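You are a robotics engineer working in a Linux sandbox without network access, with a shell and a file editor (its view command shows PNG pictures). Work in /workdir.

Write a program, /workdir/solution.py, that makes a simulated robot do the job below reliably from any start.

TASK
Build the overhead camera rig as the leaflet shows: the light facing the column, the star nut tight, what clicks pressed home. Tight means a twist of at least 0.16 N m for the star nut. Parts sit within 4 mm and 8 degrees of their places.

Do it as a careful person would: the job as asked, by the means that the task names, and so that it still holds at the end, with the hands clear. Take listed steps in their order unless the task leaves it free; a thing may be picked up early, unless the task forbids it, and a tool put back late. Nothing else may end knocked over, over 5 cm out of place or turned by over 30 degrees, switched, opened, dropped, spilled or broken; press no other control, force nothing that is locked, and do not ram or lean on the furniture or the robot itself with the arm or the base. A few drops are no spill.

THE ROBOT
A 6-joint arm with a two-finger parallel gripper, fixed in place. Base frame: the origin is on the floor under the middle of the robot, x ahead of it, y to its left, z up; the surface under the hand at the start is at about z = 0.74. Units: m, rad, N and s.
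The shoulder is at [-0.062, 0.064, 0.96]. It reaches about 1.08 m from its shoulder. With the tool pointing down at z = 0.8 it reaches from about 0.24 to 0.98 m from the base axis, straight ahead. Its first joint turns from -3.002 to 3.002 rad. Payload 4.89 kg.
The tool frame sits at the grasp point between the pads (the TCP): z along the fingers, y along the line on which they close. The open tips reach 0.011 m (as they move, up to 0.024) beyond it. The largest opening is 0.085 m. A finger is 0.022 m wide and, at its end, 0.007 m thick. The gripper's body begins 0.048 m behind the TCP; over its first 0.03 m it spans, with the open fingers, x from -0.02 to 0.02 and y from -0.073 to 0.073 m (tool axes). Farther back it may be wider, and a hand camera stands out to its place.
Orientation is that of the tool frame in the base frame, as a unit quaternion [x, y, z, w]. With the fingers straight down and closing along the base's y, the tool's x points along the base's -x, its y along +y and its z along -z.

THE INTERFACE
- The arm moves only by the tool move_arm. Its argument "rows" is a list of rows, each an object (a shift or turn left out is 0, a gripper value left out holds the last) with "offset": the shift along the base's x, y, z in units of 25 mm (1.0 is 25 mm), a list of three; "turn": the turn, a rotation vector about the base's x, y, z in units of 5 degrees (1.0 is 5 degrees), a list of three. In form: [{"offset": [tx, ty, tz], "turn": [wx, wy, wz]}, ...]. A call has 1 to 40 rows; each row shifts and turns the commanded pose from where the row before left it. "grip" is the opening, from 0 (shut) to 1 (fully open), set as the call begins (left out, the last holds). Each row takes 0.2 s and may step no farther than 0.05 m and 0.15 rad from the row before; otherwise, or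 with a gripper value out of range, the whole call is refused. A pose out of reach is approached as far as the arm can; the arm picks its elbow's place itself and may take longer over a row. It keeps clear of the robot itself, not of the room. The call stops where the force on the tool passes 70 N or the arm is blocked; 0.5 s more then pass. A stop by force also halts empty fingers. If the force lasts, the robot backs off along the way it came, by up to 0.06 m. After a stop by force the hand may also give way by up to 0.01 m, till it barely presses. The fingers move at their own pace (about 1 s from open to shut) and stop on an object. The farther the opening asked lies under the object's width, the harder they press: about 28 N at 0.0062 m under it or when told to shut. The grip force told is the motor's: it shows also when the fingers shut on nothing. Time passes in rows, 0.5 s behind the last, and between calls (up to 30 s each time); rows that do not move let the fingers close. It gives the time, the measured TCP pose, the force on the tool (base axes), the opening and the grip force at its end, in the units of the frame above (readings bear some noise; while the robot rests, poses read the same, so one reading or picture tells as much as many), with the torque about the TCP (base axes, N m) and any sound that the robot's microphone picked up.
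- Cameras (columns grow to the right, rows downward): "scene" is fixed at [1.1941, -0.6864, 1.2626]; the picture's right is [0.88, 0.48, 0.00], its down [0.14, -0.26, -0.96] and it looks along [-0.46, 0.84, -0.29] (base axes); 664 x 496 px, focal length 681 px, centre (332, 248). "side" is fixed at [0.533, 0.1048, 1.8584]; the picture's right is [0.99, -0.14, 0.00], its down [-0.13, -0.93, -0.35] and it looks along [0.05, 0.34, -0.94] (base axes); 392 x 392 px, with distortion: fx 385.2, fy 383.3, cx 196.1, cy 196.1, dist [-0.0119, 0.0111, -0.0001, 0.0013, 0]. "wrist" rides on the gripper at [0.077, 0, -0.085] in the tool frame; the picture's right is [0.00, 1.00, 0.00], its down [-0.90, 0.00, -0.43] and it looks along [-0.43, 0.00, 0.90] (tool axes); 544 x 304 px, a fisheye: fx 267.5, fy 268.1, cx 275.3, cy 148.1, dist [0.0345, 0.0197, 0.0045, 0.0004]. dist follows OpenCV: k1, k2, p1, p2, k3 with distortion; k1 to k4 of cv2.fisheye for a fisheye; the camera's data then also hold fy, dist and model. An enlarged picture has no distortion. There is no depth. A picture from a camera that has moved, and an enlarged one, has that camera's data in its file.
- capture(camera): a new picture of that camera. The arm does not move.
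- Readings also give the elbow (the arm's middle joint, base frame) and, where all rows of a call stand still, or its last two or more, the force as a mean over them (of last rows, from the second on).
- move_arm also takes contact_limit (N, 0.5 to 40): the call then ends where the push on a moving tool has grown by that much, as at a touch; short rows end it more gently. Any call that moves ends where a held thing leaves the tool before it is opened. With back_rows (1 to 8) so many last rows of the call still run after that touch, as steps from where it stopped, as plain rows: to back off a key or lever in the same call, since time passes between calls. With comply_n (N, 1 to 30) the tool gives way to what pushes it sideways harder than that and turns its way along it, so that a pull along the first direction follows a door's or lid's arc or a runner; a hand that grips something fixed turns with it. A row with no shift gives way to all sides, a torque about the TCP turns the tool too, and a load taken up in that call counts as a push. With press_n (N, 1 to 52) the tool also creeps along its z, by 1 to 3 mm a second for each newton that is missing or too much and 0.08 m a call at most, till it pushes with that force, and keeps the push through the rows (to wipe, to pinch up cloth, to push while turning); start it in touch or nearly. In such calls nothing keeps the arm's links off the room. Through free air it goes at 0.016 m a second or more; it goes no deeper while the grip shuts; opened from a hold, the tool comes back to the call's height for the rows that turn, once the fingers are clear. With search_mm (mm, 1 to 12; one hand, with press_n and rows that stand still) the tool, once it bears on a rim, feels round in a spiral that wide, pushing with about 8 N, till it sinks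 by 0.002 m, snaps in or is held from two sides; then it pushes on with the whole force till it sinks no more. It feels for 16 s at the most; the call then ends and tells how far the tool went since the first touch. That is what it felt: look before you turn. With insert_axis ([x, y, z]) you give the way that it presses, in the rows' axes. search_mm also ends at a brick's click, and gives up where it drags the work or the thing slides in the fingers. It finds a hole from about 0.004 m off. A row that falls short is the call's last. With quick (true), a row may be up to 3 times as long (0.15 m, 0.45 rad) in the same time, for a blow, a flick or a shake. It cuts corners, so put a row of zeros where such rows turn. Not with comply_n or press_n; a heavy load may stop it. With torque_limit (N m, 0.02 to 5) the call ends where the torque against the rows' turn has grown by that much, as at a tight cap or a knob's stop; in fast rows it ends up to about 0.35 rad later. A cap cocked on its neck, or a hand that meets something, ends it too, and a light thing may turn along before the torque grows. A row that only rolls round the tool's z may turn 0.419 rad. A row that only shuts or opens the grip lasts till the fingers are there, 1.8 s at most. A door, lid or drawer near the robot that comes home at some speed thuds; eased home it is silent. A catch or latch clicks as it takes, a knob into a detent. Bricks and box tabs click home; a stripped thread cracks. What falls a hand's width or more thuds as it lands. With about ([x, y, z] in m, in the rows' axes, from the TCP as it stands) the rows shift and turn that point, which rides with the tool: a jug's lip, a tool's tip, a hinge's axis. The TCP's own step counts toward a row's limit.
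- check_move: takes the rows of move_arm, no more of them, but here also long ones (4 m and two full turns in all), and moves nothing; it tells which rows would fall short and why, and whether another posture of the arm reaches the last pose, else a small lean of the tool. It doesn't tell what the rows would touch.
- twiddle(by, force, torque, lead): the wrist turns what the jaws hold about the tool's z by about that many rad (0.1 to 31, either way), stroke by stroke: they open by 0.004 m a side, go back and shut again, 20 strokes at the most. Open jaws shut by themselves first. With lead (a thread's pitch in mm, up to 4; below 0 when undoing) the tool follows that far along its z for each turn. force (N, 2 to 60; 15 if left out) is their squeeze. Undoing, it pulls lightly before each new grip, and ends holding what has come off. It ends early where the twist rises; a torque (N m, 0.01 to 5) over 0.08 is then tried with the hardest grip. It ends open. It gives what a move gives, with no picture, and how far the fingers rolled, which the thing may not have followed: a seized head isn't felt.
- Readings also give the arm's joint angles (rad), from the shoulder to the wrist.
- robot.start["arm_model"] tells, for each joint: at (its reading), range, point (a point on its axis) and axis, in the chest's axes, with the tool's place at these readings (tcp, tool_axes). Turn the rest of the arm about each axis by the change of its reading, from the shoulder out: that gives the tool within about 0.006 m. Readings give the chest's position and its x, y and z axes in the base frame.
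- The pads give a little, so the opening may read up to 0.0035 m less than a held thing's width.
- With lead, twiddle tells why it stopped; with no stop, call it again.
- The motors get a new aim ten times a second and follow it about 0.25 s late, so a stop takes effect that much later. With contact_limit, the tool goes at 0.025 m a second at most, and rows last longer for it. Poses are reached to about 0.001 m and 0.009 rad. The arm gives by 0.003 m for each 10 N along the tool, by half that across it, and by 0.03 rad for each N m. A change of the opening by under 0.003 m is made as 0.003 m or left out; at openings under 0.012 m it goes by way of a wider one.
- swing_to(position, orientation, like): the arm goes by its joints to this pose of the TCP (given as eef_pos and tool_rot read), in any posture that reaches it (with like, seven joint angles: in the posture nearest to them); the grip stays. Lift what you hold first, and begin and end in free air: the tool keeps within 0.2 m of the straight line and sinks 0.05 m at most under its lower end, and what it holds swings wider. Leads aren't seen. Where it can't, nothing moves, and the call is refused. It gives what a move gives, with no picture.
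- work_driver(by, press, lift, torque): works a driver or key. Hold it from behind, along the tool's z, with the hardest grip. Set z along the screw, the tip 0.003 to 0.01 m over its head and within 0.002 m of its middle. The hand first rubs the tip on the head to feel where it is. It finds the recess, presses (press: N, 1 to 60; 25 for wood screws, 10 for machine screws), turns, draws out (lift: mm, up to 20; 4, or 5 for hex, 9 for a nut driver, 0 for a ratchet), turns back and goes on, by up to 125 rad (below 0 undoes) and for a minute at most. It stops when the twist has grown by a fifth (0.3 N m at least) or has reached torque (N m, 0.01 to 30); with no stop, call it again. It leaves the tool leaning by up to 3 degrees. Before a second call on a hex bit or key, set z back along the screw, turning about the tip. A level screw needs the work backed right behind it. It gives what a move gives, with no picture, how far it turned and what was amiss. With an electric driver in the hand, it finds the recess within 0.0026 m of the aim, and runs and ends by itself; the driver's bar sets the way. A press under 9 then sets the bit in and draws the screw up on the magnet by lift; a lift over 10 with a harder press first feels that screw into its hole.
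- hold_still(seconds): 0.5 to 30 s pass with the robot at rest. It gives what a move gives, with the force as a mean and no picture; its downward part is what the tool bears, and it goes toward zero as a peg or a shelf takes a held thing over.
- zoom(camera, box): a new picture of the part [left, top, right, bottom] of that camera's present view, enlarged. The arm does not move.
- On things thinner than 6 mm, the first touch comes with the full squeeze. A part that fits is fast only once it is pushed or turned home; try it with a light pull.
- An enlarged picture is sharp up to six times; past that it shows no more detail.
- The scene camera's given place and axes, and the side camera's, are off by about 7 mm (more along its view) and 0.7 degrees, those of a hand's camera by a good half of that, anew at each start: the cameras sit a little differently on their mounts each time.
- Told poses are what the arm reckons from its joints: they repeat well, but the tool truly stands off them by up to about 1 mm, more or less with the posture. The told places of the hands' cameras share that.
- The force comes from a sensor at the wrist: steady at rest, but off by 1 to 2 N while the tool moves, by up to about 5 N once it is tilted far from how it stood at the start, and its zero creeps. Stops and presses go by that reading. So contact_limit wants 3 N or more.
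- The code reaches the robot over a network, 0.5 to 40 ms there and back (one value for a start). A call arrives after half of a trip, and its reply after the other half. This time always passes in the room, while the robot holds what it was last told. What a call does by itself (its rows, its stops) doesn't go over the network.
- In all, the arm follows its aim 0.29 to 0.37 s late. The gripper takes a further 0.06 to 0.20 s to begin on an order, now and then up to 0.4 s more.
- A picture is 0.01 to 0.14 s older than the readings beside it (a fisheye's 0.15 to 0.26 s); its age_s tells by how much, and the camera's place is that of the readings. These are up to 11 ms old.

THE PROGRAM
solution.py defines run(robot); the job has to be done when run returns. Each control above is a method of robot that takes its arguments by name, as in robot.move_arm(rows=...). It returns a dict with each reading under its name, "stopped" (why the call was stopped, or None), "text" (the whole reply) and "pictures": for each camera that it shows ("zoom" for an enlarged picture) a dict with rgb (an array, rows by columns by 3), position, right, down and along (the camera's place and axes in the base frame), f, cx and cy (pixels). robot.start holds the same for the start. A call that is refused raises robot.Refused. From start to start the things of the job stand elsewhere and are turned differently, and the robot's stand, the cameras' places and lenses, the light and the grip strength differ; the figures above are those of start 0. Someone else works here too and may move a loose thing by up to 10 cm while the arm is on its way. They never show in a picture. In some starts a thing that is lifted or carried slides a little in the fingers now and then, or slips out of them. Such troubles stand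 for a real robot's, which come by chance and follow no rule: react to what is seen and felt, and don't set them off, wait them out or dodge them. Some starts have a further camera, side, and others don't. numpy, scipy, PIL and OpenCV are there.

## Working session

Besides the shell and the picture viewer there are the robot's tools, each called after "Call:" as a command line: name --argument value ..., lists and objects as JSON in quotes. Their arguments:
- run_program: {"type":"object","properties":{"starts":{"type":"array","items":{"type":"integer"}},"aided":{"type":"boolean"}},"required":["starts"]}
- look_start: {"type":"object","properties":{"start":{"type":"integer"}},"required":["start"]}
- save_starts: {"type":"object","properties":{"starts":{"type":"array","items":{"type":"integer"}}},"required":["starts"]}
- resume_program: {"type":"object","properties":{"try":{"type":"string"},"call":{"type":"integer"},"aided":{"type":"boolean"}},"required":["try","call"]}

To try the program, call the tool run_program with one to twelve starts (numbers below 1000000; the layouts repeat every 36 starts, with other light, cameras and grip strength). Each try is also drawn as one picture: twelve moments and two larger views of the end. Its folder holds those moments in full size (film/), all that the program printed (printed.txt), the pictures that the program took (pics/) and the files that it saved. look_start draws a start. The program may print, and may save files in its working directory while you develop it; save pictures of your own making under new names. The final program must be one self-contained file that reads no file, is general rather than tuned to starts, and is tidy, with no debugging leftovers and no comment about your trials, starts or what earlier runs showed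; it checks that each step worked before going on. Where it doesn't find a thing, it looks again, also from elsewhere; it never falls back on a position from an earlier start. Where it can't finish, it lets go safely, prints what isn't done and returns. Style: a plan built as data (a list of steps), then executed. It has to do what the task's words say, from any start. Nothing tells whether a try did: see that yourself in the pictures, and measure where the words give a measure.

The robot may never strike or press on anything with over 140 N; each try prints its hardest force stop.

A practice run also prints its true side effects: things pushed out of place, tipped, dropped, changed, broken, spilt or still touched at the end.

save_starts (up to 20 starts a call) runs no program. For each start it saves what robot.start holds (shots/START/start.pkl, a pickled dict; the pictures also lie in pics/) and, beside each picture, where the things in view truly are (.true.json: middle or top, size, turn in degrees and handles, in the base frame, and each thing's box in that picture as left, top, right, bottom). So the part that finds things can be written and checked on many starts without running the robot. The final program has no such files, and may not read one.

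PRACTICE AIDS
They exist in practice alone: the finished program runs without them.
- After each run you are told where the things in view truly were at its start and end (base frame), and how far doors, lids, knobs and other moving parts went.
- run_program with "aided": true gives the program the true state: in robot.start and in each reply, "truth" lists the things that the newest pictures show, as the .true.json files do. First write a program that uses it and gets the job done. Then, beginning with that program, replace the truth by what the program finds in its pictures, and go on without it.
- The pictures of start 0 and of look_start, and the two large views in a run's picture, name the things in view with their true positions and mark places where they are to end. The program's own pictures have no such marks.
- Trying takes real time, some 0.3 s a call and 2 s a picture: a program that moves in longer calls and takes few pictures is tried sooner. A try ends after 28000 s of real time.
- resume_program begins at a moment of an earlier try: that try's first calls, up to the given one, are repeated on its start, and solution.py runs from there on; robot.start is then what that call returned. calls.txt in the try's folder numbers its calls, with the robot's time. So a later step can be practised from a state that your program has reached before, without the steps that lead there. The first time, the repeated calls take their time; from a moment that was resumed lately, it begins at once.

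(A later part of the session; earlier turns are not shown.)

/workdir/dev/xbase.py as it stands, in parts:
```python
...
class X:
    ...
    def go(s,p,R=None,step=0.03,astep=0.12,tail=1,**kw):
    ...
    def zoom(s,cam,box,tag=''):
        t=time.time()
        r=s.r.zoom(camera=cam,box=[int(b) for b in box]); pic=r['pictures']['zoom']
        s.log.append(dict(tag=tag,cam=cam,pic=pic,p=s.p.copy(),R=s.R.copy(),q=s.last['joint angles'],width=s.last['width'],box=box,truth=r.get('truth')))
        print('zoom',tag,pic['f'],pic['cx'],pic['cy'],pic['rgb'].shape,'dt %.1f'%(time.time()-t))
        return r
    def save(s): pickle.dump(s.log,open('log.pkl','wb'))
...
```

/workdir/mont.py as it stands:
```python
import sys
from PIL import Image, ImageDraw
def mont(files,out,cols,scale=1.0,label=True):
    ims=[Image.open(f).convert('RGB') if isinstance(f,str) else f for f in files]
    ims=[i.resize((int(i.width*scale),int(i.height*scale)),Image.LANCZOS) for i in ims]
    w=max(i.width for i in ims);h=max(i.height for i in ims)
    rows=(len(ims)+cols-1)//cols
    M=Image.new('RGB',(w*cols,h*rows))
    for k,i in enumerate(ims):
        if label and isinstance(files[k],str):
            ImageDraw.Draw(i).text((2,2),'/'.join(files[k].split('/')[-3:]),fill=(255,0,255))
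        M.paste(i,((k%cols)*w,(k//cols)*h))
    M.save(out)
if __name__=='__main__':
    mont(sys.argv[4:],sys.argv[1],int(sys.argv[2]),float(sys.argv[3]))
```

View /tmp/m.png

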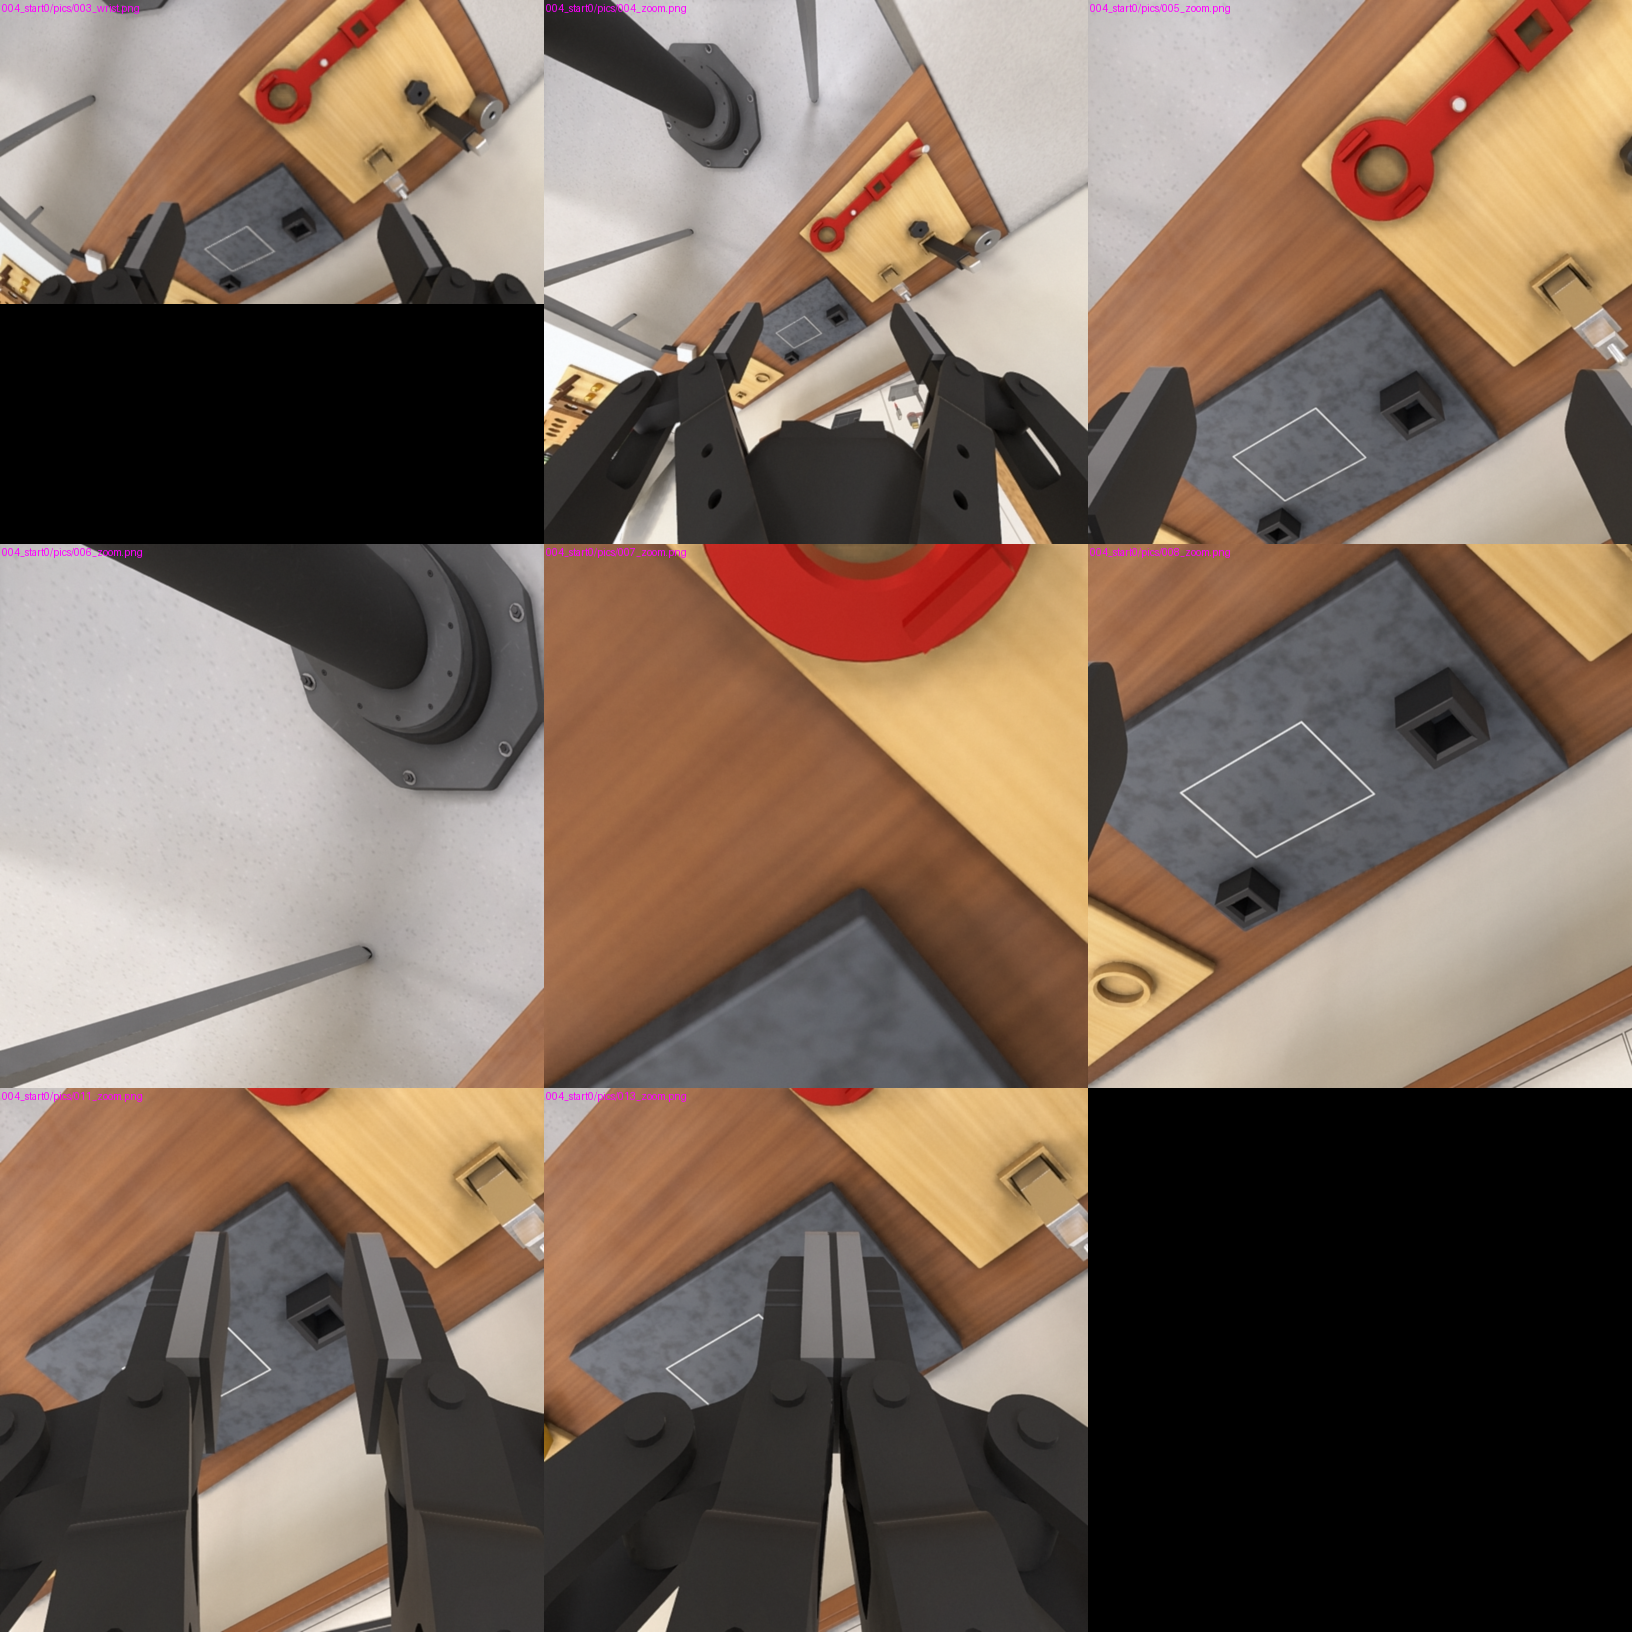

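```bash
cd /workdir; cat > dev/k0.py <<'E'
import pickle,numpy as np
from scipy.spatial.transform import Rotation as Rot
np.set_printoptions(precision=4,suppress=True,linewidth=200)
out=[]
for s in range(20):
    d=pickle.load(open(f'shots/{s}/start.pkl','rb'))
    m=d['arm_model']
    P=np.array(m['point']);A=np.array(m['axis']);at=np.array(m['at']);tcp=np.array(m['tcp']);Rt=np.array(m['tool_axes']).T
    # unwind to zero
    for j in range(6,-1,-1):
        if j==2: continue
        R=Rot.from_rotvec(-at[j]*A[j]/np.linalg.norm(A[j])).as_matrix()
        for k in range(j+1,7): P[k]=R@(P[k]-P[j])+P[j]; A[k]=R@A[k]
        tcp=R@(tcp-P[j])+P[j]; Rt=R@Rt
    out.append(np.r_[P.ravel(),A.ravel(),tcp,Rt.ravel()])
o=np.array(out); m=o.mean(0)
print(m[:21].reshape(7,3));print(m[21:42].reshape(7,3));print(m[42:45]);print(m[45:].reshape(3,3));print(o.std(0).max())
E
python3 dev/k0.py
cat > dev/ortho.py <<'E'
import pickle,numpy as np,cv2,json,glob,sys
from PIL import Image
def project(pic,P):
    d=P-np.array(pic['position']); x=d@np.array(pic['right']);y=d@np.array(pic['down']);z=d@np.array(pic['along'])
    a,b=x/z,y/z; m=pic.get('model')
    if m=='fisheye':
        r=np.hypot(a,b)+1e-12;t=np.arctan(r);k=pic['dist'];td=t*(1+k[0]*t**2+k[1]*t**4+k[2]*t**6+k[3]*t**8);a,b=a*td/r,b*td/r
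    elif m=='radial':
        k=pic['dist'];r2=a*a+b*b;g=1+k[0]*r2+k[1]*r2*r2;a,b=a*g,b*g
    u=pic['f']*a+pic['cx'];v=pic.get('fy',pic['f'])*b+pic['cy']
    u[z<=0]=-1e4
    return u,v
def truth(s):
    d={}
    for f in glob.glob(f'shots/{s}/pics/*.true.json'):
        for t in json.load(open(f))['things']: d[t['name']]=t
    return d
if __name__=='__main__':
    ims=[]
    for s in range(20):
        T=truth(s)
        if 'leaflet' not in T: continue
        L=T['leaflet']; print(s,L)
        a=np.radians(L['yaw']);ex=np.array([np.cos(a),np.sin(a),0]);ey=np.array([-np.sin(a),np.cos(a),0])
        c=np.array(L['centre']);c[2]=0.74
        for n,t in T.items():
            if n in('slate stand','column board','camera board'):
                q=np.array(t['centre'])-c; print('    ',n,round(q@ex,3),round(q@ey,3),t['size'],t['yaw']-L['yaw'])
        print('   base',round(-c@ex,3),round(-c@ey,3))
        d=pickle.load(open(f'shots/{s}/start.pkl','rb'))
        X,Y=np.meshgrid(np.arange(-0.7,0.7,0.002),np.arange(0.15,-0.5,-0.002))
        P=c+X[...,None]*ex+Y[...,None]*ey
        pic=d['pictures']['side'];u,v=project(pic,P)
        im=cv2.remap(pic['rgb'],u.astype('f4'),v.astype('f4'),cv2.INTER_LINEAR)
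        for x in range(0,700,50): im[:,x]=im[:,x]//2
        for y in range(25,325,50): im[y]=im[y]//2
        ims.append(Image.fromarray(im))
    sys.path.insert(0,'.');from mont import mont; mont(ims,'/tmp/m.png',2)
E
python3 dev/ortho.py
```

```text
[[0.06  0.    0.   ]
 [0.06  0.138 0.   ]
 [0.06  0.138 0.   ]
 [0.06  0.007 0.425]
 [0.06  0.007 0.817]
 [0.06  0.134 0.817]
 [0.16  0.234 0.817]]
[[ 0.  0.  1.]
 [-0.  1.  0.]
 [ 0.  0.  0.]
 [-0.  1.  0.]
 [ 0. -1.  0.]
 [-1. -0. -0.]
 [-0.  1. -0.]]
[0.16  0.376 0.817]
[[-1.  0. -0.]
 [-0.  0.  1.]
 [ 0.  1. -0.]]
9.554764197012274e-05
2 {'name': 'leaflet', 'centre': [0.628, 0.538, 1.05], 'size': [0.42, 0.3, 0.001], 'yaw': -45.0, 'tilt': 84, 'foot_top_z': [0.901, 1.199], 'box': [187, 21, 355, 226]}
     slate stand -0.021 -0.109 [0.26, 0.18, 0.044] 5.0
     column board -0.31 -0.129 [0.25, 0.24, 0.016] 0.0
     camera board 0.303 -0.177 [0.24, 0.24, 0.016] -1.0
   base -0.064 -0.824
3 {'name': 'leaflet', 'centre': [0.664, 0.573, 1.05], 'size': [0.42, 0.3, 0.001], 'yaw': -45.0, 'tilt': 84, 'foot_top_z': [0.901, 1.199], 'box': [172, 95, 321, 252]}
     slate stand -0.006 -0.125 [0.26, 0.18, 0.044] 4.0
     camera board 0.3 -0.163 [0.24, 0.24, 0.016] 0.0
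   base -0.064 -0.875
4 {'name': 'leaflet', 'centre': [0.699, 0.467, 1.05], 'size': [0.42, 0.3, 0.001], 'yaw': -45.0, 'tilt': 84, 'foot_top_z': [0.901, 1.199], 'box': [139, 9, 359, 250]}
     slate stand 0.006 -0.097 [0.26, 0.18, 0.044] -3.0
     column board -0.274 -0.124 [0.25, 0.24, 0.016] -1.0
   base -0.164 -0.824
6 {'name': 'leaflet', 'centre': [0.699, 0.609, 1.05], 'size': [0.42, 0.3, 0.001], 'yaw': -45.0, 'tilt': 84, 'foot_top_z': [0.901, 1.199], 'box': [205, 27, 414, 228]}
     slate stand -0.024 -0.119 [0.26, 0.18, 0.044] -3.0
     camera board 0.293 -0.177 [0.24, 0.24, 0.016] 1.0
   base -0.064 -0.925
10 {'name': 'leaflet', 'centre': [0.664, 0.503, 1.05], 'size': [0.42, 0.3, 0.001], 'yaw': -45.0, 'tilt': 84, 'foot_top_z': [0.901, 1.199], 'box': [143, 36, 322, 266]}
     slate stand 0.019 -0.122 [0.26, 0.18, 0.044] 4.0
   base -0.114 -0.825
11 {'name': 'leaflet', 'centre': [0.664, 0.573, 1.05], 'size': [0.42, 0.3, 0.001], 'yaw': -45.0, 'tilt': 84, 'foot_top_z': [0.901, 1.199], 'box': [127, 8, 319, 238]}
     slate stand 0.021 -0.115 [0.26, 0.18, 0.044] -8.0
   base -0.064 -0.875
15 {'name': 'leaflet', 'centre': [0.664, 0.573, 1.05], 'size': [0.42, 0.3, 0.001], 'yaw': -45.0, 'tilt': 84, 'foot_top_z': [0.901, 1.199], 'box': [332, 24, 479, 240]}
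     slate stand -0.0 -0.105 [0.26, 0.18, 0.044] 6.0
     column board -0.298 -0.131 [0.25, 0.24, 0.016] 1.0
   base -0.064 -0.875
17 {'name': 'leaflet', 'centre': [0.432, -0.593, 1.05], 'size': [0.42, 0.3, 0.001], 'yaw': -135.0, 'tilt': 84, 'foot_top_z': [0.901, 1.199], 'box': [194, 21, 323, 233]}
     slate stand 0.001 -0.158 [0.26, 0.18, 0.044] 234.0
     camera board 0.3 -0.163 [0.24, 0.24, 0.016] 0.0
   base -0.114 -0.725
19 {'name': 'leaflet', 'centre': [0.664, 0.503, 1.05], 'size': [0.42, 0.3, 0.001], 'yaw': -45.0, 'tilt': 84, 'foot_top_z': [0.901, 1.199], 'box': [149, 29, 289, 229]}
     slate stand 0.005 -0.115 [0.26, 0.18, 0.044] 3.0
     column board -0.301 -0.163 [0.25, 0.24, 0.016] 0.0
   base -0.114 -0.825
```

View /tmp/m.png

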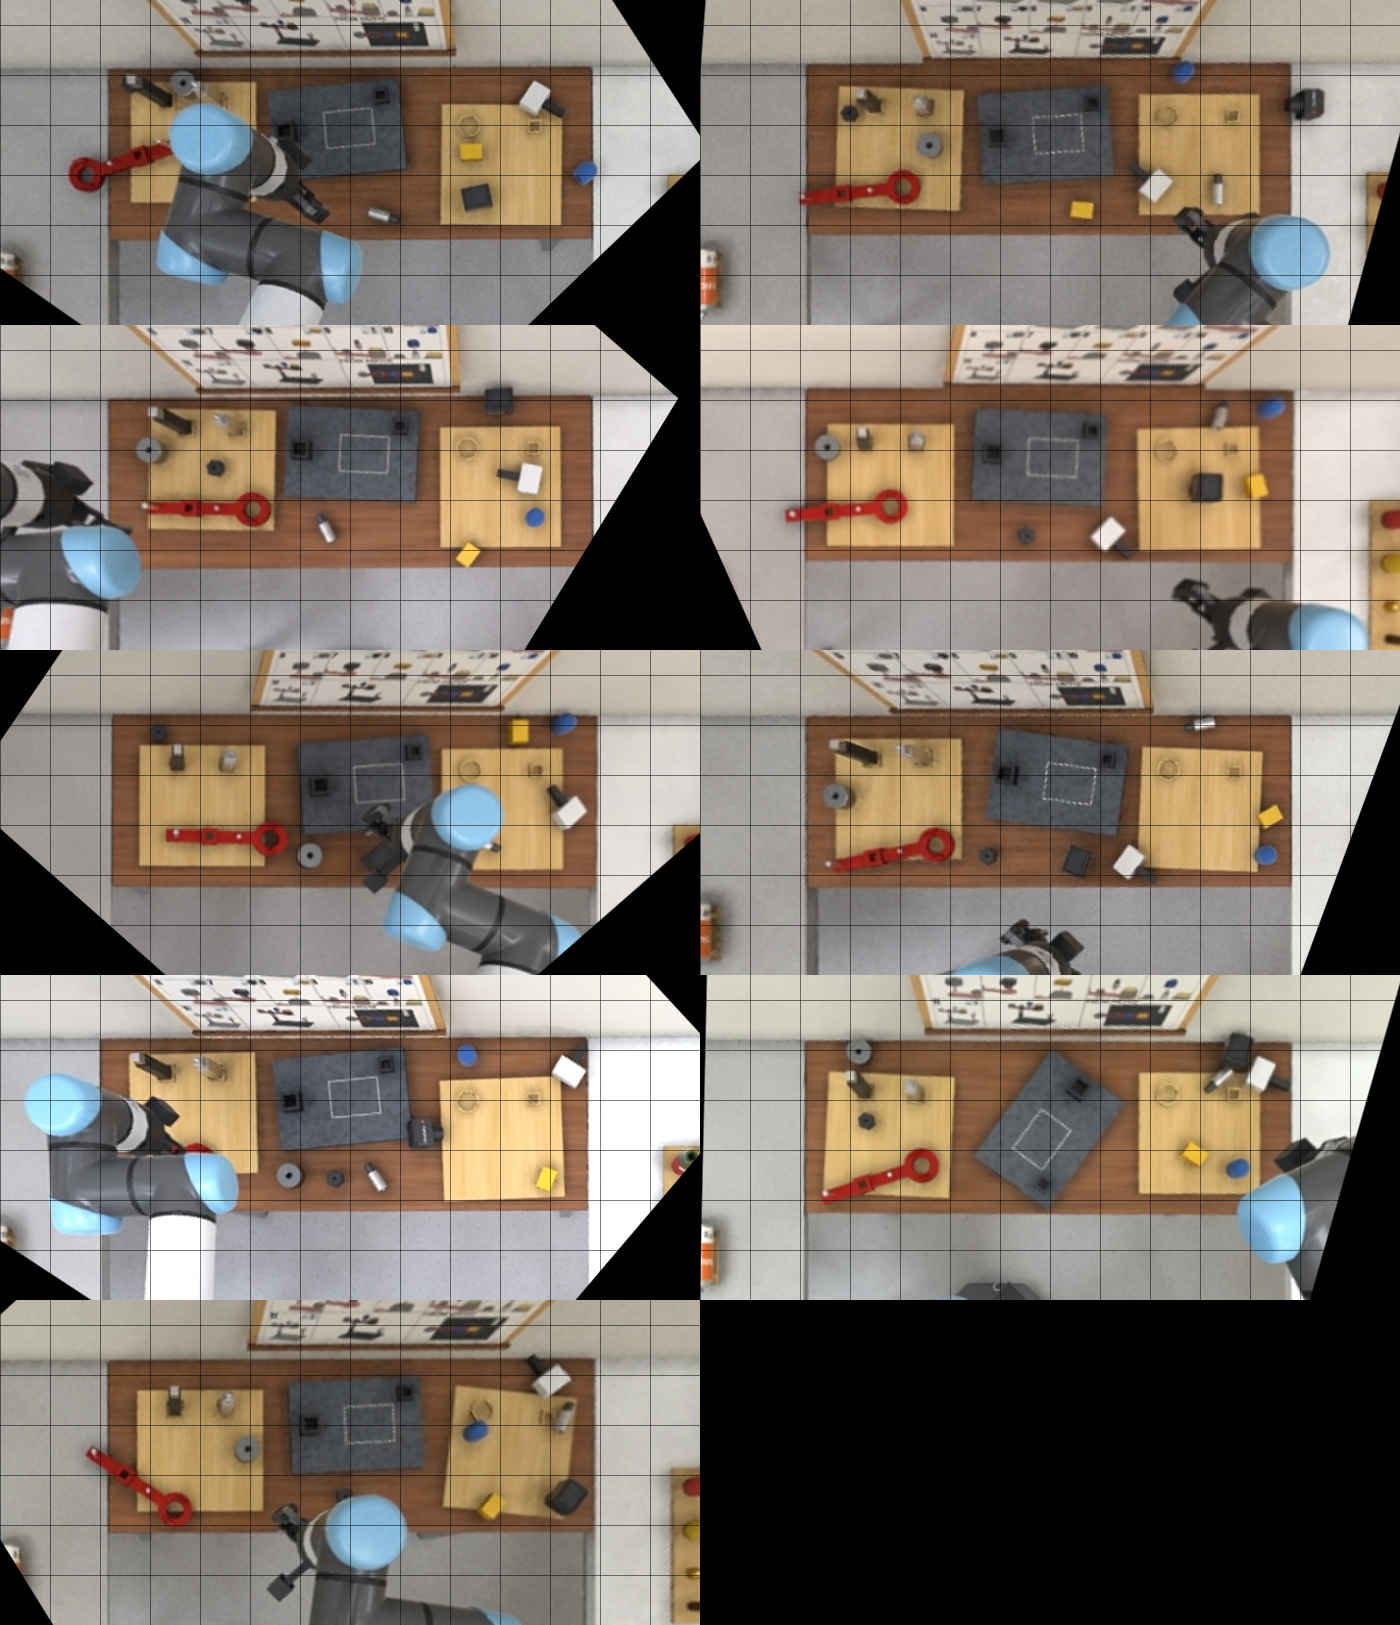

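```bash
cd /workdir; cat >> dev/xbase.py <<'E'
def project(pic,P):
    P=np.atleast_2d(P)
    d=P-np.array(pic['position']); x=d@np.array(pic['right']);y=d@np.array(pic['down']);z=d@np.array(pic['along'])
    a,b=x/z,y/z; m=pic.get('model')
    if m=='fisheye':
        r=np.hypot(a,b)+1e-12;t=np.arctan(r);k=pic['dist'];td=t*(1+k[0]*t**2+k[1]*t**4+k[2]*t**6+k[3]*t**8);a,b=a*td/r,b*td/r
    return np.c_[pic['f']*a+pic['cx'],pic.get('fy',pic['f'])*b+pic['cy']]
def Rz(a): return Rot.from_euler('z',a,degrees=True).as_matrix()
DOWN=np.diag([-1.,1,-1])
E
cat dev/xbase.py > solution.py; cat >> solution.py <<'E'
def run(robot):
    x=X(robot)
    sc=robot.start['pictures']['scene']
    def shot(tag):
        for c,h in ((x.p-x.R[:,2]*0.1,0.16),(x.p-x.R[:,2]*0.03,0.075)):
            u=project(sc,c)[0]; d=(c-sc['position'])@sc['along']; w=h/d*sc['f']
            x.zoom('scene',[u[0]-w*1.33,u[1]-w,u[0]+w*1.33,u[1]+w],tag)
    p=np.array([0.35,0.33,0.93])
    al=p-sc['position']; a=np.degrees(np.arctan2(al[1],al[0]))
    x.go(p,Rz(a)@DOWN); shot('front')
    robot.move_arm(rows=[{}],grip=0.5); shot('front')
    robot.move_arm(rows=[{}],grip=0.25); shot('front')
    robot.move_arm(rows=[{}],grip=0.); shot('front')
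    robot.move_arm(rows=[{}],grip=1.)
    x.go(p,Rz(a+90)@DOWN); shot('side')
    x.go(p,Rz(a+180)@DOWN); shot('back')
    x.save()
E
```

```text
(no output)
```

Call:
run_program --starts '[4]' --aided true

```text
start 4: the program ran to its end; ended at 16 s after 19 calls; force stops 0; side effects: none; picture: runs/005_start4/film.png
truly, at the start (base frame, m): slate stand middle [0.635, 0.394, 0.762], turned -48.0 degrees; red boom middle [0.359, 0.518, 0.775], turned -46.0 degrees; counterweight middle [0.364, 0.674, 0.762], turned 142.0 degrees; small camera middle [0.905, 0.255, 0.771], turned 138.0 degrees; black column middle [0.441, 0.664, 0.806], turned -46.0 degrees; silver column middle [0.51, 0.592, 0.798], turned -46.0 degrees; star nut middle [0.427, 0.563, 0.758], turned -177.0 degrees; battery pack middle [0.656, 0.091, 0.756], turned -173.0 degrees; microphone middle [0.493, 0.328, 0.751], turned 71.0 degrees; foam windscreen middle [0.798, 0.048, 0.768], turned 19.0 degrees; video light middle [0.833, 0.128, 0.758], turned 125.0 degrees; column board middle [0.417, 0.573, 0.748], turned -46.0 degrees; leaflet middle [0.699, 0.467, 1.05], turned -45.0 degrees
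truly, at the end (base frame, m): slate stand middle [0.635, 0.394, 0.762], turned -48.0 degrees; red boom middle [0.359, 0.518, 0.775], turned -46.0 degrees; counterweight middle [0.364, 0.674, 0.762], turned 142.0 degrees; small camera middle [0.905, 0.255, 0.771], turned 138.0 degrees; black column middle [0.441, 0.664, 0.806], turned -46.0 degrees; silver column middle [0.51, 0.592, 0.798], turned -46.0 degrees; star nut middle [0.427, 0.563, 0.758], turned -177.0 degrees; battery pack middle [0.656, 0.091, 0.756], turned -173.0 degrees; microphone middle [0.493, 0.328, 0.751], turned 71.0 degrees; foam windscreen middle [0.798, 0.048, 0.768], turned 19.0 degrees; video light middle [0.833, 0.128, 0.758], turned 125.0 degrees; column board middle [0.417, 0.573, 0.748], turned -46.0 degrees; leaflet middle [0.699, 0.467, 1.05], turned -45.0 degrees
go [0.35 0.33 0.93] err [-0.0003  0.0006  0.0005] [-0.0853  0.2417 -0.0122] None dt 1.6 2.3 [0.541, -0.028, 0.0, 2.171, 2.149, 1.571, 0.789] []
zoom front 1086.7 201.2 374.8 (496, 664, 3) dt 1.0
zoom front 2380.0 52.6 293.4 (496, 664, 3) dt 0.7
zoom front 1086.7 201.2 374.8 (496, 664, 3) dt 0.7
zoom front 2380.0 52.6 293.4 (496, 664, 3) dt 0.6
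zoom front 1086.7 201.2 374.8 (496, 664, 3) dt 0.8
zoom front 2380.0 52.6 293.4 (496, 664, 3) dt 0.5
zoom front 1086.7 201.2 374.8 (496, 664, 3) dt 0.7
zoom front 2380.0 52.6 293.4 (496, 664, 3) dt 0.6
go [0.35 0.33 0.93] err [-0.0003  0.0007  0.0007] [ 0.181   0.1407 -0.0424] None dt 2.7 12.3 [0.545, -0.026, 0.0, 2.169, 2.143, 1.576, -0.78] []
zoom side 1086.7 201.2 374.8 (496, 664, 3) dt 0.9
zoom side 2380.0 52.6 293.4 (496, 664, 3) dt 0.6
go [0.35 0.33 0.93] err [-0.0003  0.0002  0.0001] [0.1422 0.2132 0.1015] None dt 2.4 15.9 [0.543, -0.026, 0.0, 2.171, 2.147, 1.574, -2.347] []
zoom back 1086.7 201.2 374.8 (496, 664, 3) dt 0.8
zoom back 2363.4 52.8 291.4 (496, 664, 3) dt 0.6
```

```bash
cd /workdir; cat > dev/v1.py <<'E'
import sys;sys.path[:0]=['.','dev']
from xbase import *
from mont import mont
import cv2,glob
from PIL import Image
d=sorted(glob.glob('runs/*'))[-1]
L=pickle.load(open(d+'/log.pkl','rb'));ims=[]
for i,l in enumerate(L):
    if i not in (0,1,3,5,7,8,9,10): continue
    ax=0 if l['tag']=='side' else 1
    h=0.16 if i%2==0 else 0.08; z0=-0.11 if i%2==0 else -0.04
    A,Z=np.meshgrid(np.linspace(-h,h,640),np.linspace(z0-h,z0+h,640))
    P=l['p']+A[...,None]*l['R'][:,ax]+Z[...,None]*l['R'][:,2]
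    uv=project(l['pic'],P.reshape(-1,3)).reshape(640,640,2).astype('f4')
    im=cv2.remap(l['pic']['rgb'],uv[...,0],uv[...,1],cv2.INTER_LINEAR)
    im=(255*(im/255.)**0.6).astype('u1')
    for g in np.arange(-0.3,0.3,0.02 if i%2==0 else 0.01):
        c=(255,0,0) if abs(g)<1e-6 else (0,200,0)
        u=int(round((g+h)/2/h*639)); v=int(round((g-z0+h)/2/h*639))
        if 0<=u<640: im[::3,u]=c
        if 0<=v<640: im[v,::3]=c
    ims.append(Image.fromarray(im))
mont(ims,'/tmp/m.png',3)
E
python3 dev/v1.py
```

```text
(no output)
```

View /tmp/m.png

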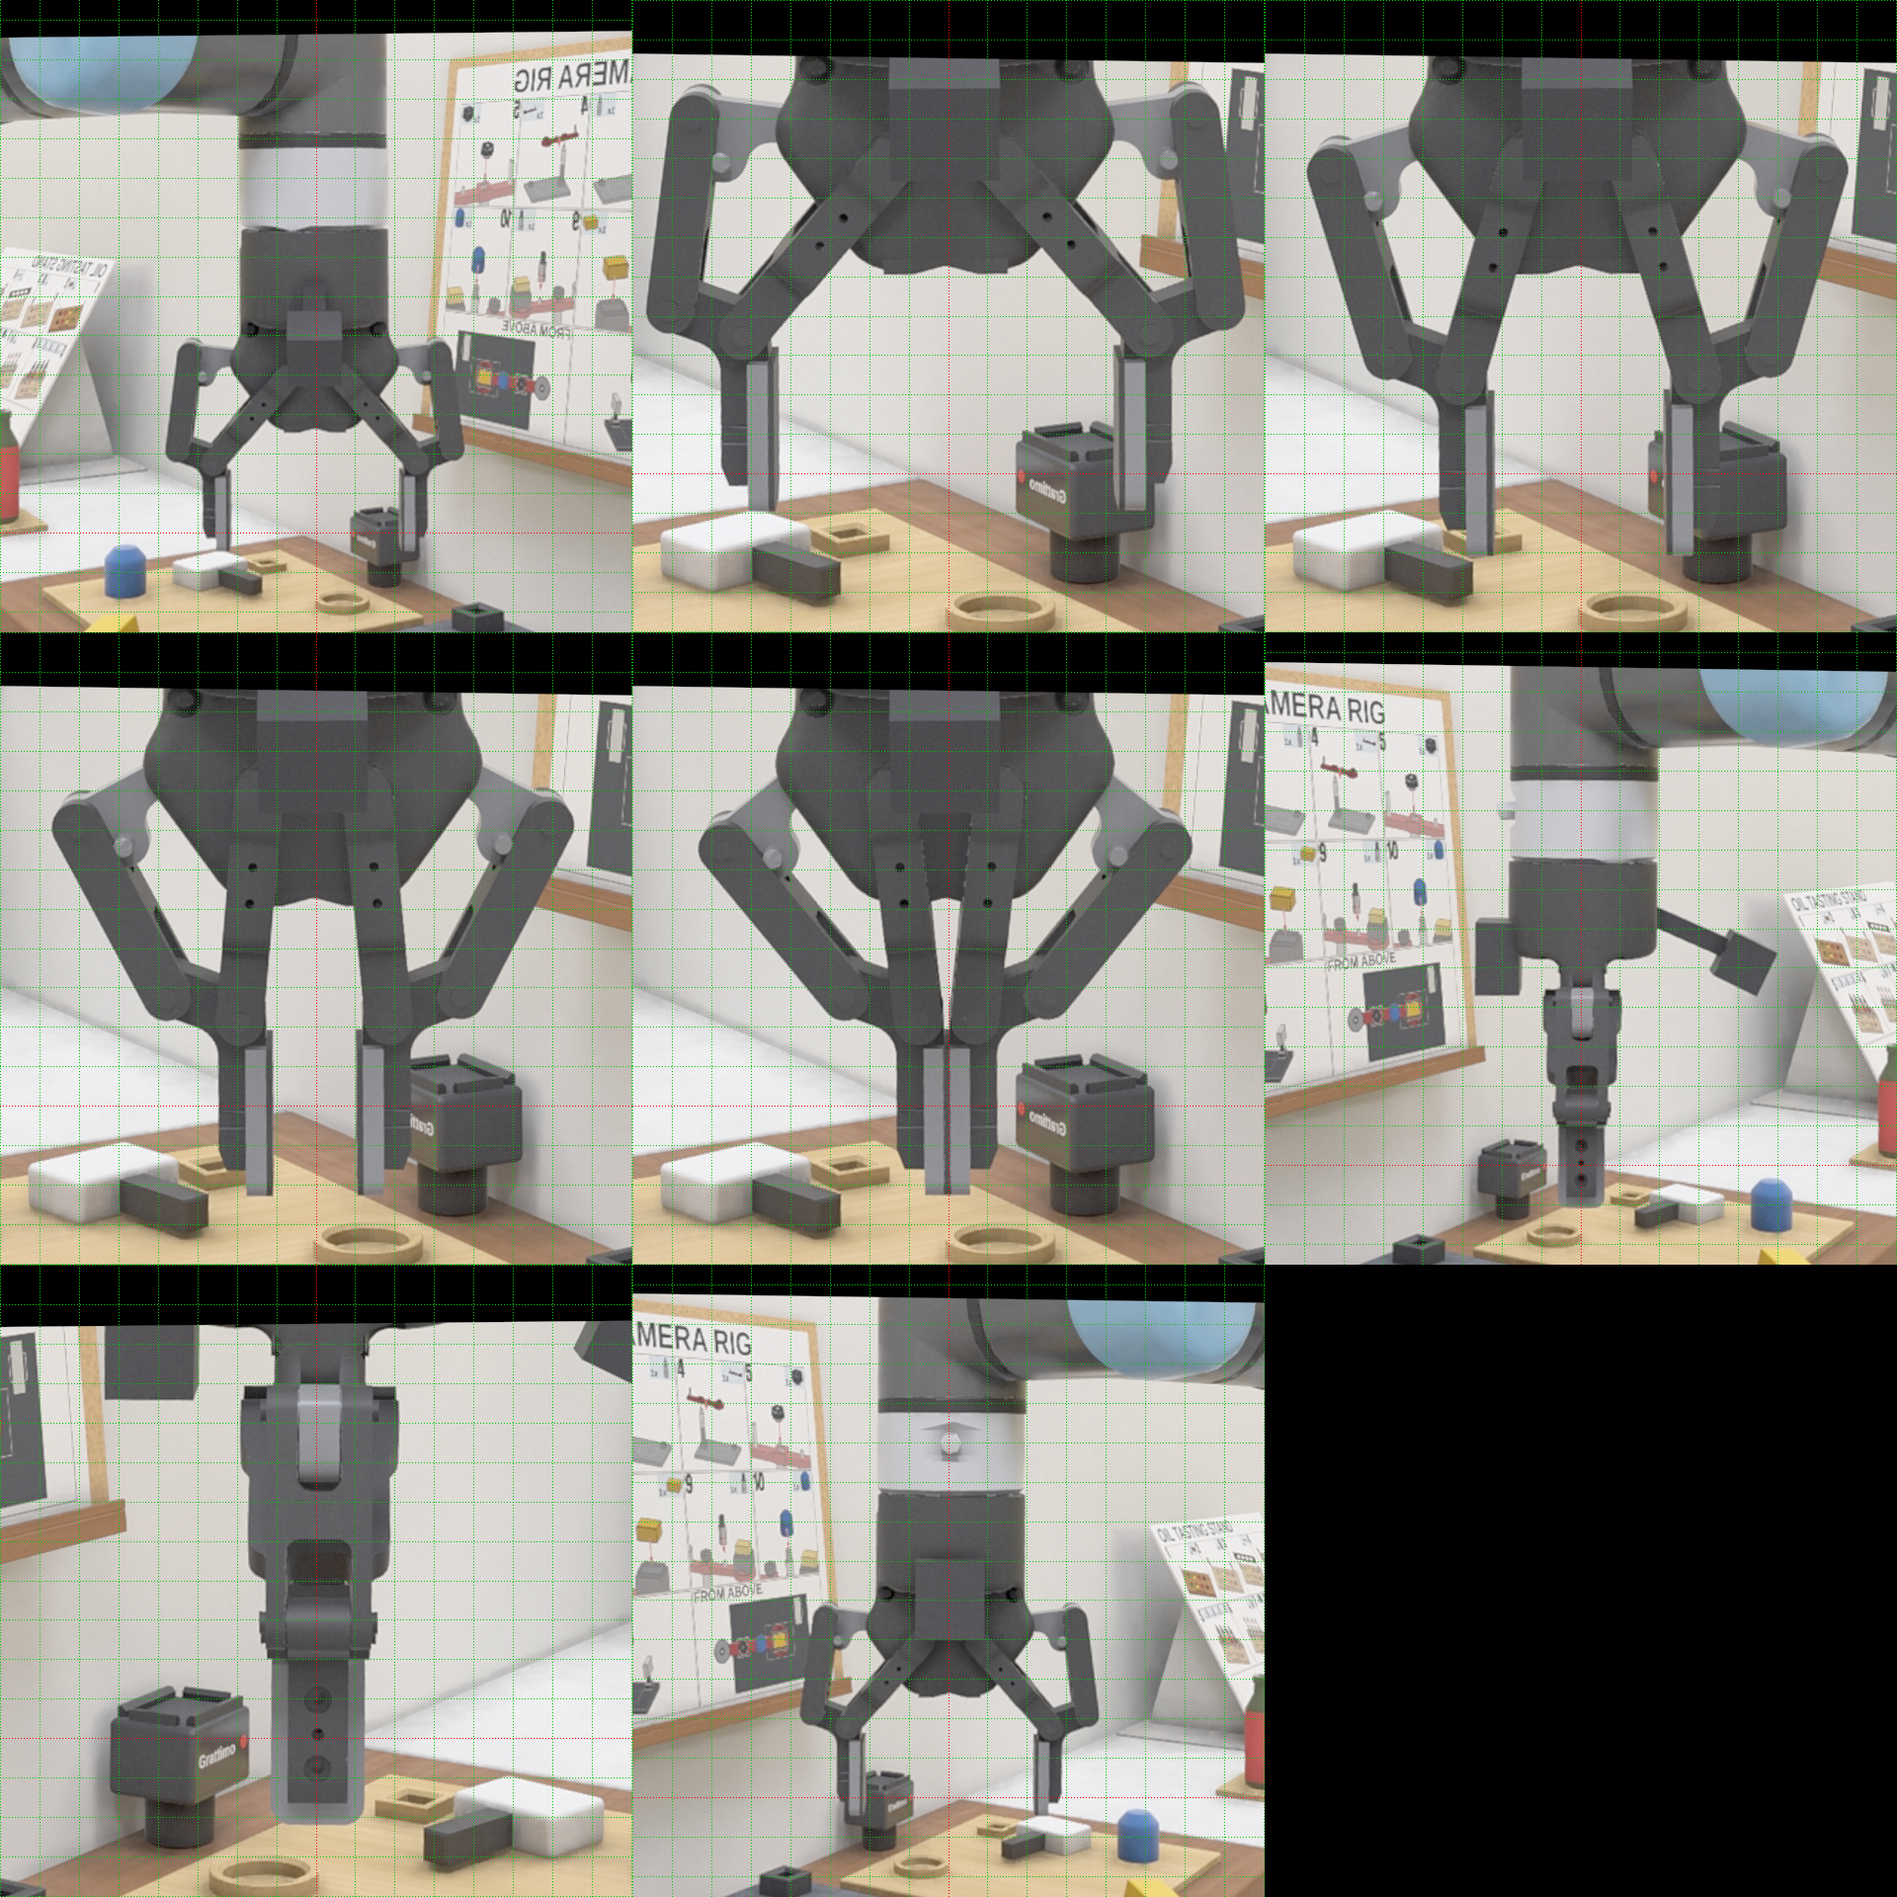

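```bash
cd /workdir; cat > dev/a_geo.py <<'E'
# ---------------------------------------------------------------- geometry

MM = 0.001
X, Y, Z = np.eye(3)


def unit(v):
    v = np.asarray(v, float)
    return v / (np.linalg.norm(v, axis=-1, keepdims=True) + 1e-12)


def pose(rot=None, at=(0, 0, 0)):
    """4x4 transform(s) from rotation matrices and positions."""
    rot, at = np.eye(3) if rot is None else np.asarray(rot), np.asarray(at, float)
    T = np.zeros(np.broadcast_shapes(rot.shape[:-2], at.shape[:-1]) + (4, 4))
    T[..., :3, :3], T[..., :3, 3], T[..., 3, 3] = rot, at, 1
    return T


def spin(axis, angle):
    """Rotation matrix (or matrices) about an axis."""
    vec = np.asarray(angle, float)[..., None] * np.asarray(axis, float)
    return Rotation.from_rotvec(vec.reshape(-1, 3)).as_matrix().reshape(vec.shape[:-1] + (3, 3))


def turned(axis, degrees):
    return pose(spin(axis, np.radians(degrees)))


def shifted(T, offset):
    T = np.array(T)
    T[..., :3, 3] += offset
    return T


def inv(T):
    rot = np.swapaxes(T[..., :3, :3], -1, -2)
    return pose(rot, -np.einsum('...ij,...j->...i', rot, T[..., :3, 3]))


def carry(T, points):
    """Points (n, 3) through one transform, or through a stack of them."""
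    return points @ np.swapaxes(T[..., :3, :3], -1, -2) + T[..., None, :3, 3]


def rotvec(rot):
    return Rotation.from_matrix(rot).as_rotvec()


def nudged(T, step):
    """T moved by a small step (shift, turn) given in its own axes."""
    return T @ pose(Rotation.from_rotvec(step[3:]).as_matrix(), step[:3])


def apart(A, B):
    """Distance and angle between two poses."""
    return np.linalg.norm(A[:3, 3] - B[:3, 3]), np.linalg.norm(rotvec(A[:3, :3] @ B[:3, :3].T))


def frame(z, x_hint):
    """Rotation with the given z axis and its x axis as near the hint as it can be."""
    z = unit(z)
    x = unit(x_hint - z * np.sum(z * x_hint, axis=-1, keepdims=True))
    return np.stack(np.broadcast_arrays(x, np.cross(z, x), z), axis=-1)


def angle_between(a, b):
    return np.arccos(np.clip(np.sum(unit(a) * unit(b), axis=-1), -1, 1))

E
cat > dev/b_arm.py <<'E'
# ---------------------------------------------------------------- the arm

UPPER_ARM, FOREARM, WRIST_SIDE, WRIST_STEP, HAND_LENGTH = 0.425, 0.392, 0.134, 0.100, 0.242
TOOL_AT_ZERO = np.array([[-1., 0, 0], [0, 0, 1], [0, 1, 0]])
FULL_OPENING = 0.085


def tip_reach(opening):
    """How far the finger tips stand beyond the TCP at an opening."""
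    return 0.024 - 0.05715 + np.sqrt(0.05715 ** 2 - np.maximum(np.asarray(opening) / 2 - 0.0062, 0) ** 2)


def finger_balls(opening):
    """The fingers and their links as balls (x, y, z, radius) in the tool frame."""
    half, tip = opening / 2 / MM, tip_reach(opening) / MM
    balls = [(x, half + 3.5, tip - z, 3.5) for x in (-8, 0, 8) for z in (3, 9, 16, 24, 32)]
    balls += [(x, half + 9.5, tip - z, 4.5) for x in (-3.5, 3.5) for z in (10, 17, 25, 33)]
    balls += [(x, half + y, tip - z, 8) for x in (-7, 7) for y, z in ((9, 44), (25, 51))]
    knee, hip = np.array([half + 25, tip - 51]), np.array([55 + half * 0.28, -65 - half * 0.55])
    balls += [(x, *(knee + (hip - knee) * t), 9) for x in (-10, 10) for t in (0.35, 0.7, 1)]
    balls += [(x, 13 + (half - 4) * t, -78 + (tip + 34) * t, 8) for x in (-11, 11) for t in (0.4, 0.7)]
    balls = np.array(balls) * MM
    return np.vstack([balls, balls * (1, -1, 1, 1)])


HAND_BALLS = MM * np.array(
    [(0, y, -66, 17) for y in (-14, 0, 14)] + [(0, y, -87, 22) for y in (-40, -20, 0, 20, 40)]
    + [(0, 0, z, 41) for z in range(-125, -270, -20)]
    + [(-42, 0, z, 20) for z in (-98, -112)] + [(83, 0, -102, 23), (58, 0, -117, 12)])


class Arm:
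    """Closed-form kinematics of the six joints."""

    def __init__(self, start):
        model = start['arm_model']
        self.base = np.add(start['chest position'], model['point'][0])
        self.low, self.high = np.delete(model['range'], 2, axis=0).T

    def links(self, q):
        """Tool pose, and the elbow, the two wrist points and the sideways axis."""
        q = np.asarray(q)
        heading, bend = spin(Z, q[..., 0]), q[..., 1] + q[..., 2]
        ahead, side = heading[..., 0], heading[..., 1]
        elbow = self.base + UPPER_ARM * (np.sin(q[..., 1:2]) * ahead + np.cos(q[..., 1:2]) * Z)
        wrist = elbow + FOREARM * (np.sin(bend)[..., None] * ahead + np.cos(bend)[..., None] * Z)
        pitched = heading @ spin(Y, bend - q[..., 3])
        centre = wrist + WRIST_SIDE * side + WRIST_STEP * pitched[..., 0]
        rot = pitched @ spin(X, -q[..., 4]) @ spin(Y, q[..., 5]) @ TOOL_AT_ZERO
        return pose(rot, centre + HAND_LENGTH * rot[..., 2]), elbow, wrist, centre, side

    def tool(self, q):
        return self.links(q)[0]

    def joints(self, T, flip):
        """Joint angles for tool poses with the wrist on one side (flip = 1 or -1); NaN out of reach."""
        w = T[..., :3, 3] - HAND_LENGTH * T[..., :3, 2] - self.base
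        radius = np.hypot(w[..., 0], w[..., 1])
        with np.errstate(invalid='ignore'):
            q0 = np.arctan2(w[..., 1], w[..., 0]) - np.arcsin(WRIST_SIDE / radius)
            M = spin(Z, -np.nan_to_num(q0)) @ T[..., :3, :3] @ TOOL_AT_ZERO.T
            q4 = flip * np.arccos(np.clip(M[..., 1, 1], -1, 1))
            pitch = np.arctan2(-flip * M[..., 0, 1], -flip * M[..., 2, 1])
            q5 = np.arctan2(-flip * M[..., 1, 0], flip * M[..., 1, 2])
            out = np.sqrt(radius ** 2 - WRIST_SIDE ** 2) - WRIST_STEP * np.cos(pitch)
            up = w[..., 2] + WRIST_STEP * np.sin(pitch)
            q2 = np.arccos((out ** 2 + up ** 2 - UPPER_ARM ** 2 - FOREARM ** 2) / (2 * UPPER_ARM * FOREARM))
            q1 = np.arctan2(out, up) - np.arctan2(FOREARM * np.sin(q2), UPPER_ARM + FOREARM * np.cos(q2))
            q3 = (q1 + q2 - pitch - self.low[3] + 0.1) % (2 * np.pi) + self.low[3] - 0.1
        return np.stack([q0, q1, q2, q3, q4, q5], axis=-1)

    def slack(self, q):
        """How far a posture is from joint ends and from singular postures (rad); negative if it cannot be used."""
        ends = np.minimum(q - self.low, self.high - q).min(axis=-1) - 0.03
        straight = np.minimum(q[..., 2] - 0.25, np.abs(np.sin(q[..., 4])) - 0.25)
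        return np.nan_to_num(np.minimum(ends, straight), nan=-1)

    def balls(self, q):
        """Balls (..., n, 4) that cover the forearm, the wrist and the hand's body."""
        T, elbow, wrist, centre, side = self.links(q)
        corner = wrist + WRIST_SIDE * side
        chain = [(elbow + (wrist - elbow) * t, 0.062 - 0.015 * t) for t in np.linspace(0, 1, 9)]
        chain += [(wrist + side * s, 0.047) for s in (-0.025, 0.035, 0.07, 0.1)]
        chain += [(corner + (centre - corner) * t, 0.047) for t in (-0.25, 0.1, 0.45, 0.75)]
        centres = np.concatenate([np.stack([c for c, _ in chain], axis=-2), carry(T, HAND_BALLS[:, :3])], axis=-2)
        radii = np.r_[[r for _, r in chain], HAND_BALLS[:, 3]]
        return np.concatenate([centres, np.broadcast_to(radii[:, None], centres.shape[:-1] + (1,))], axis=-1)

E
cat > dev/v2.py <<'E'
import sys;sys.path[:0]=['.','dev']
import numpy as np,pickle,cv2
from scipy.spatial.transform import Rotation
exec(open('dev/a_geo.py').read());exec(open('dev/b_arm.py').read())
from ortho import project
from mont import mont
from PIL import Image
ims=[]
for s,cam in ((1,'scene'),(2,'scene'),(3,'scene'),(2,'side'),(15,'side'),(19,'side')):
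    d=pickle.load(open(f'shots/{s}/start.pkl','rb'));A=Arm(d);q=np.delete(d['arm_model']['at'],2)
    T=A.tool(q);print(T[:3,3]-d['eef_pos'],A.joints(T,1)-q, np.abs(A.tool(A.joints(T,-1))-T).max())
    B=A.balls(q);F=finger_balls(0.085);B=np.vstack([B,np.c_[carry(T,F[:,:3]),F[:,3]]])
    pic=d['pictures'][cam];u,v=project(pic,B[:,:3]);z=(B[:,:3]-pic['position'])@pic['along']
    k=1 if cam=='scene' else 1.26
    im=cv2.resize(pic['rgb'],None,fx=k,fy=k)
    for a,b,r in zip(u,v,B[:,3]/z*pic['f']): cv2.circle(im,(int(a*k),int(b*k)),int(r*k),(0,255,0),1)
    ims.append(Image.fromarray(im))
mont(ims,'/tmp/m.png',3)
E
python3 dev/v2.py
```

```text
[-1.10965854e-06 -3.11615387e-04 -8.77682107e-05] [2.77555756e-17 6.24500451e-17 0.00000000e+00 0.00000000e+00
 0.00000000e+00 5.55111512e-17] 3.1805070729862273e-16
[1.73294828e-04 1.71434069e-04 9.03528614e-05] [ 1.11022302e-16 -4.16333634e-17  0.00000000e+00  0.00000000e+00
  0.00000000e+00  1.11022302e-16] 4.967814354328581e-16
[-3.41289068e-05  6.99976360e-05 -3.00325140e-04] [ 1.38777878e-17  4.71844785e-16 -2.22044605e-16  2.22044605e-16
  0.00000000e+00  1.38777878e-17] 3.3306690738754696e-16
[1.73294828e-04 1.71434069e-04 9.03528614e-05] [ 1.11022302e-16 -4.16333634e-17  0.00000000e+00  0.00000000e+00
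  0.00000000e+00  1.11022302e-16] 4.967814354328581e-16
[-1.36414060e-07 -1.44411015e-04  6.83532260e-05] [ 0.00000000e+00 -3.88578059e-16  2.22044605e-16 -2.22044605e-16
  0.00000000e+00  0.00000000e+00] 7.479910787977495e-16
[1.05753162e-04 3.46301050e-05 8.56112311e-05] [ 0.00000000e+00  8.32667268e-17  0.00000000e+00 -2.22044605e-16
  0.00000000e+00  1.11022302e-16] 7.94178091345632e-17
```

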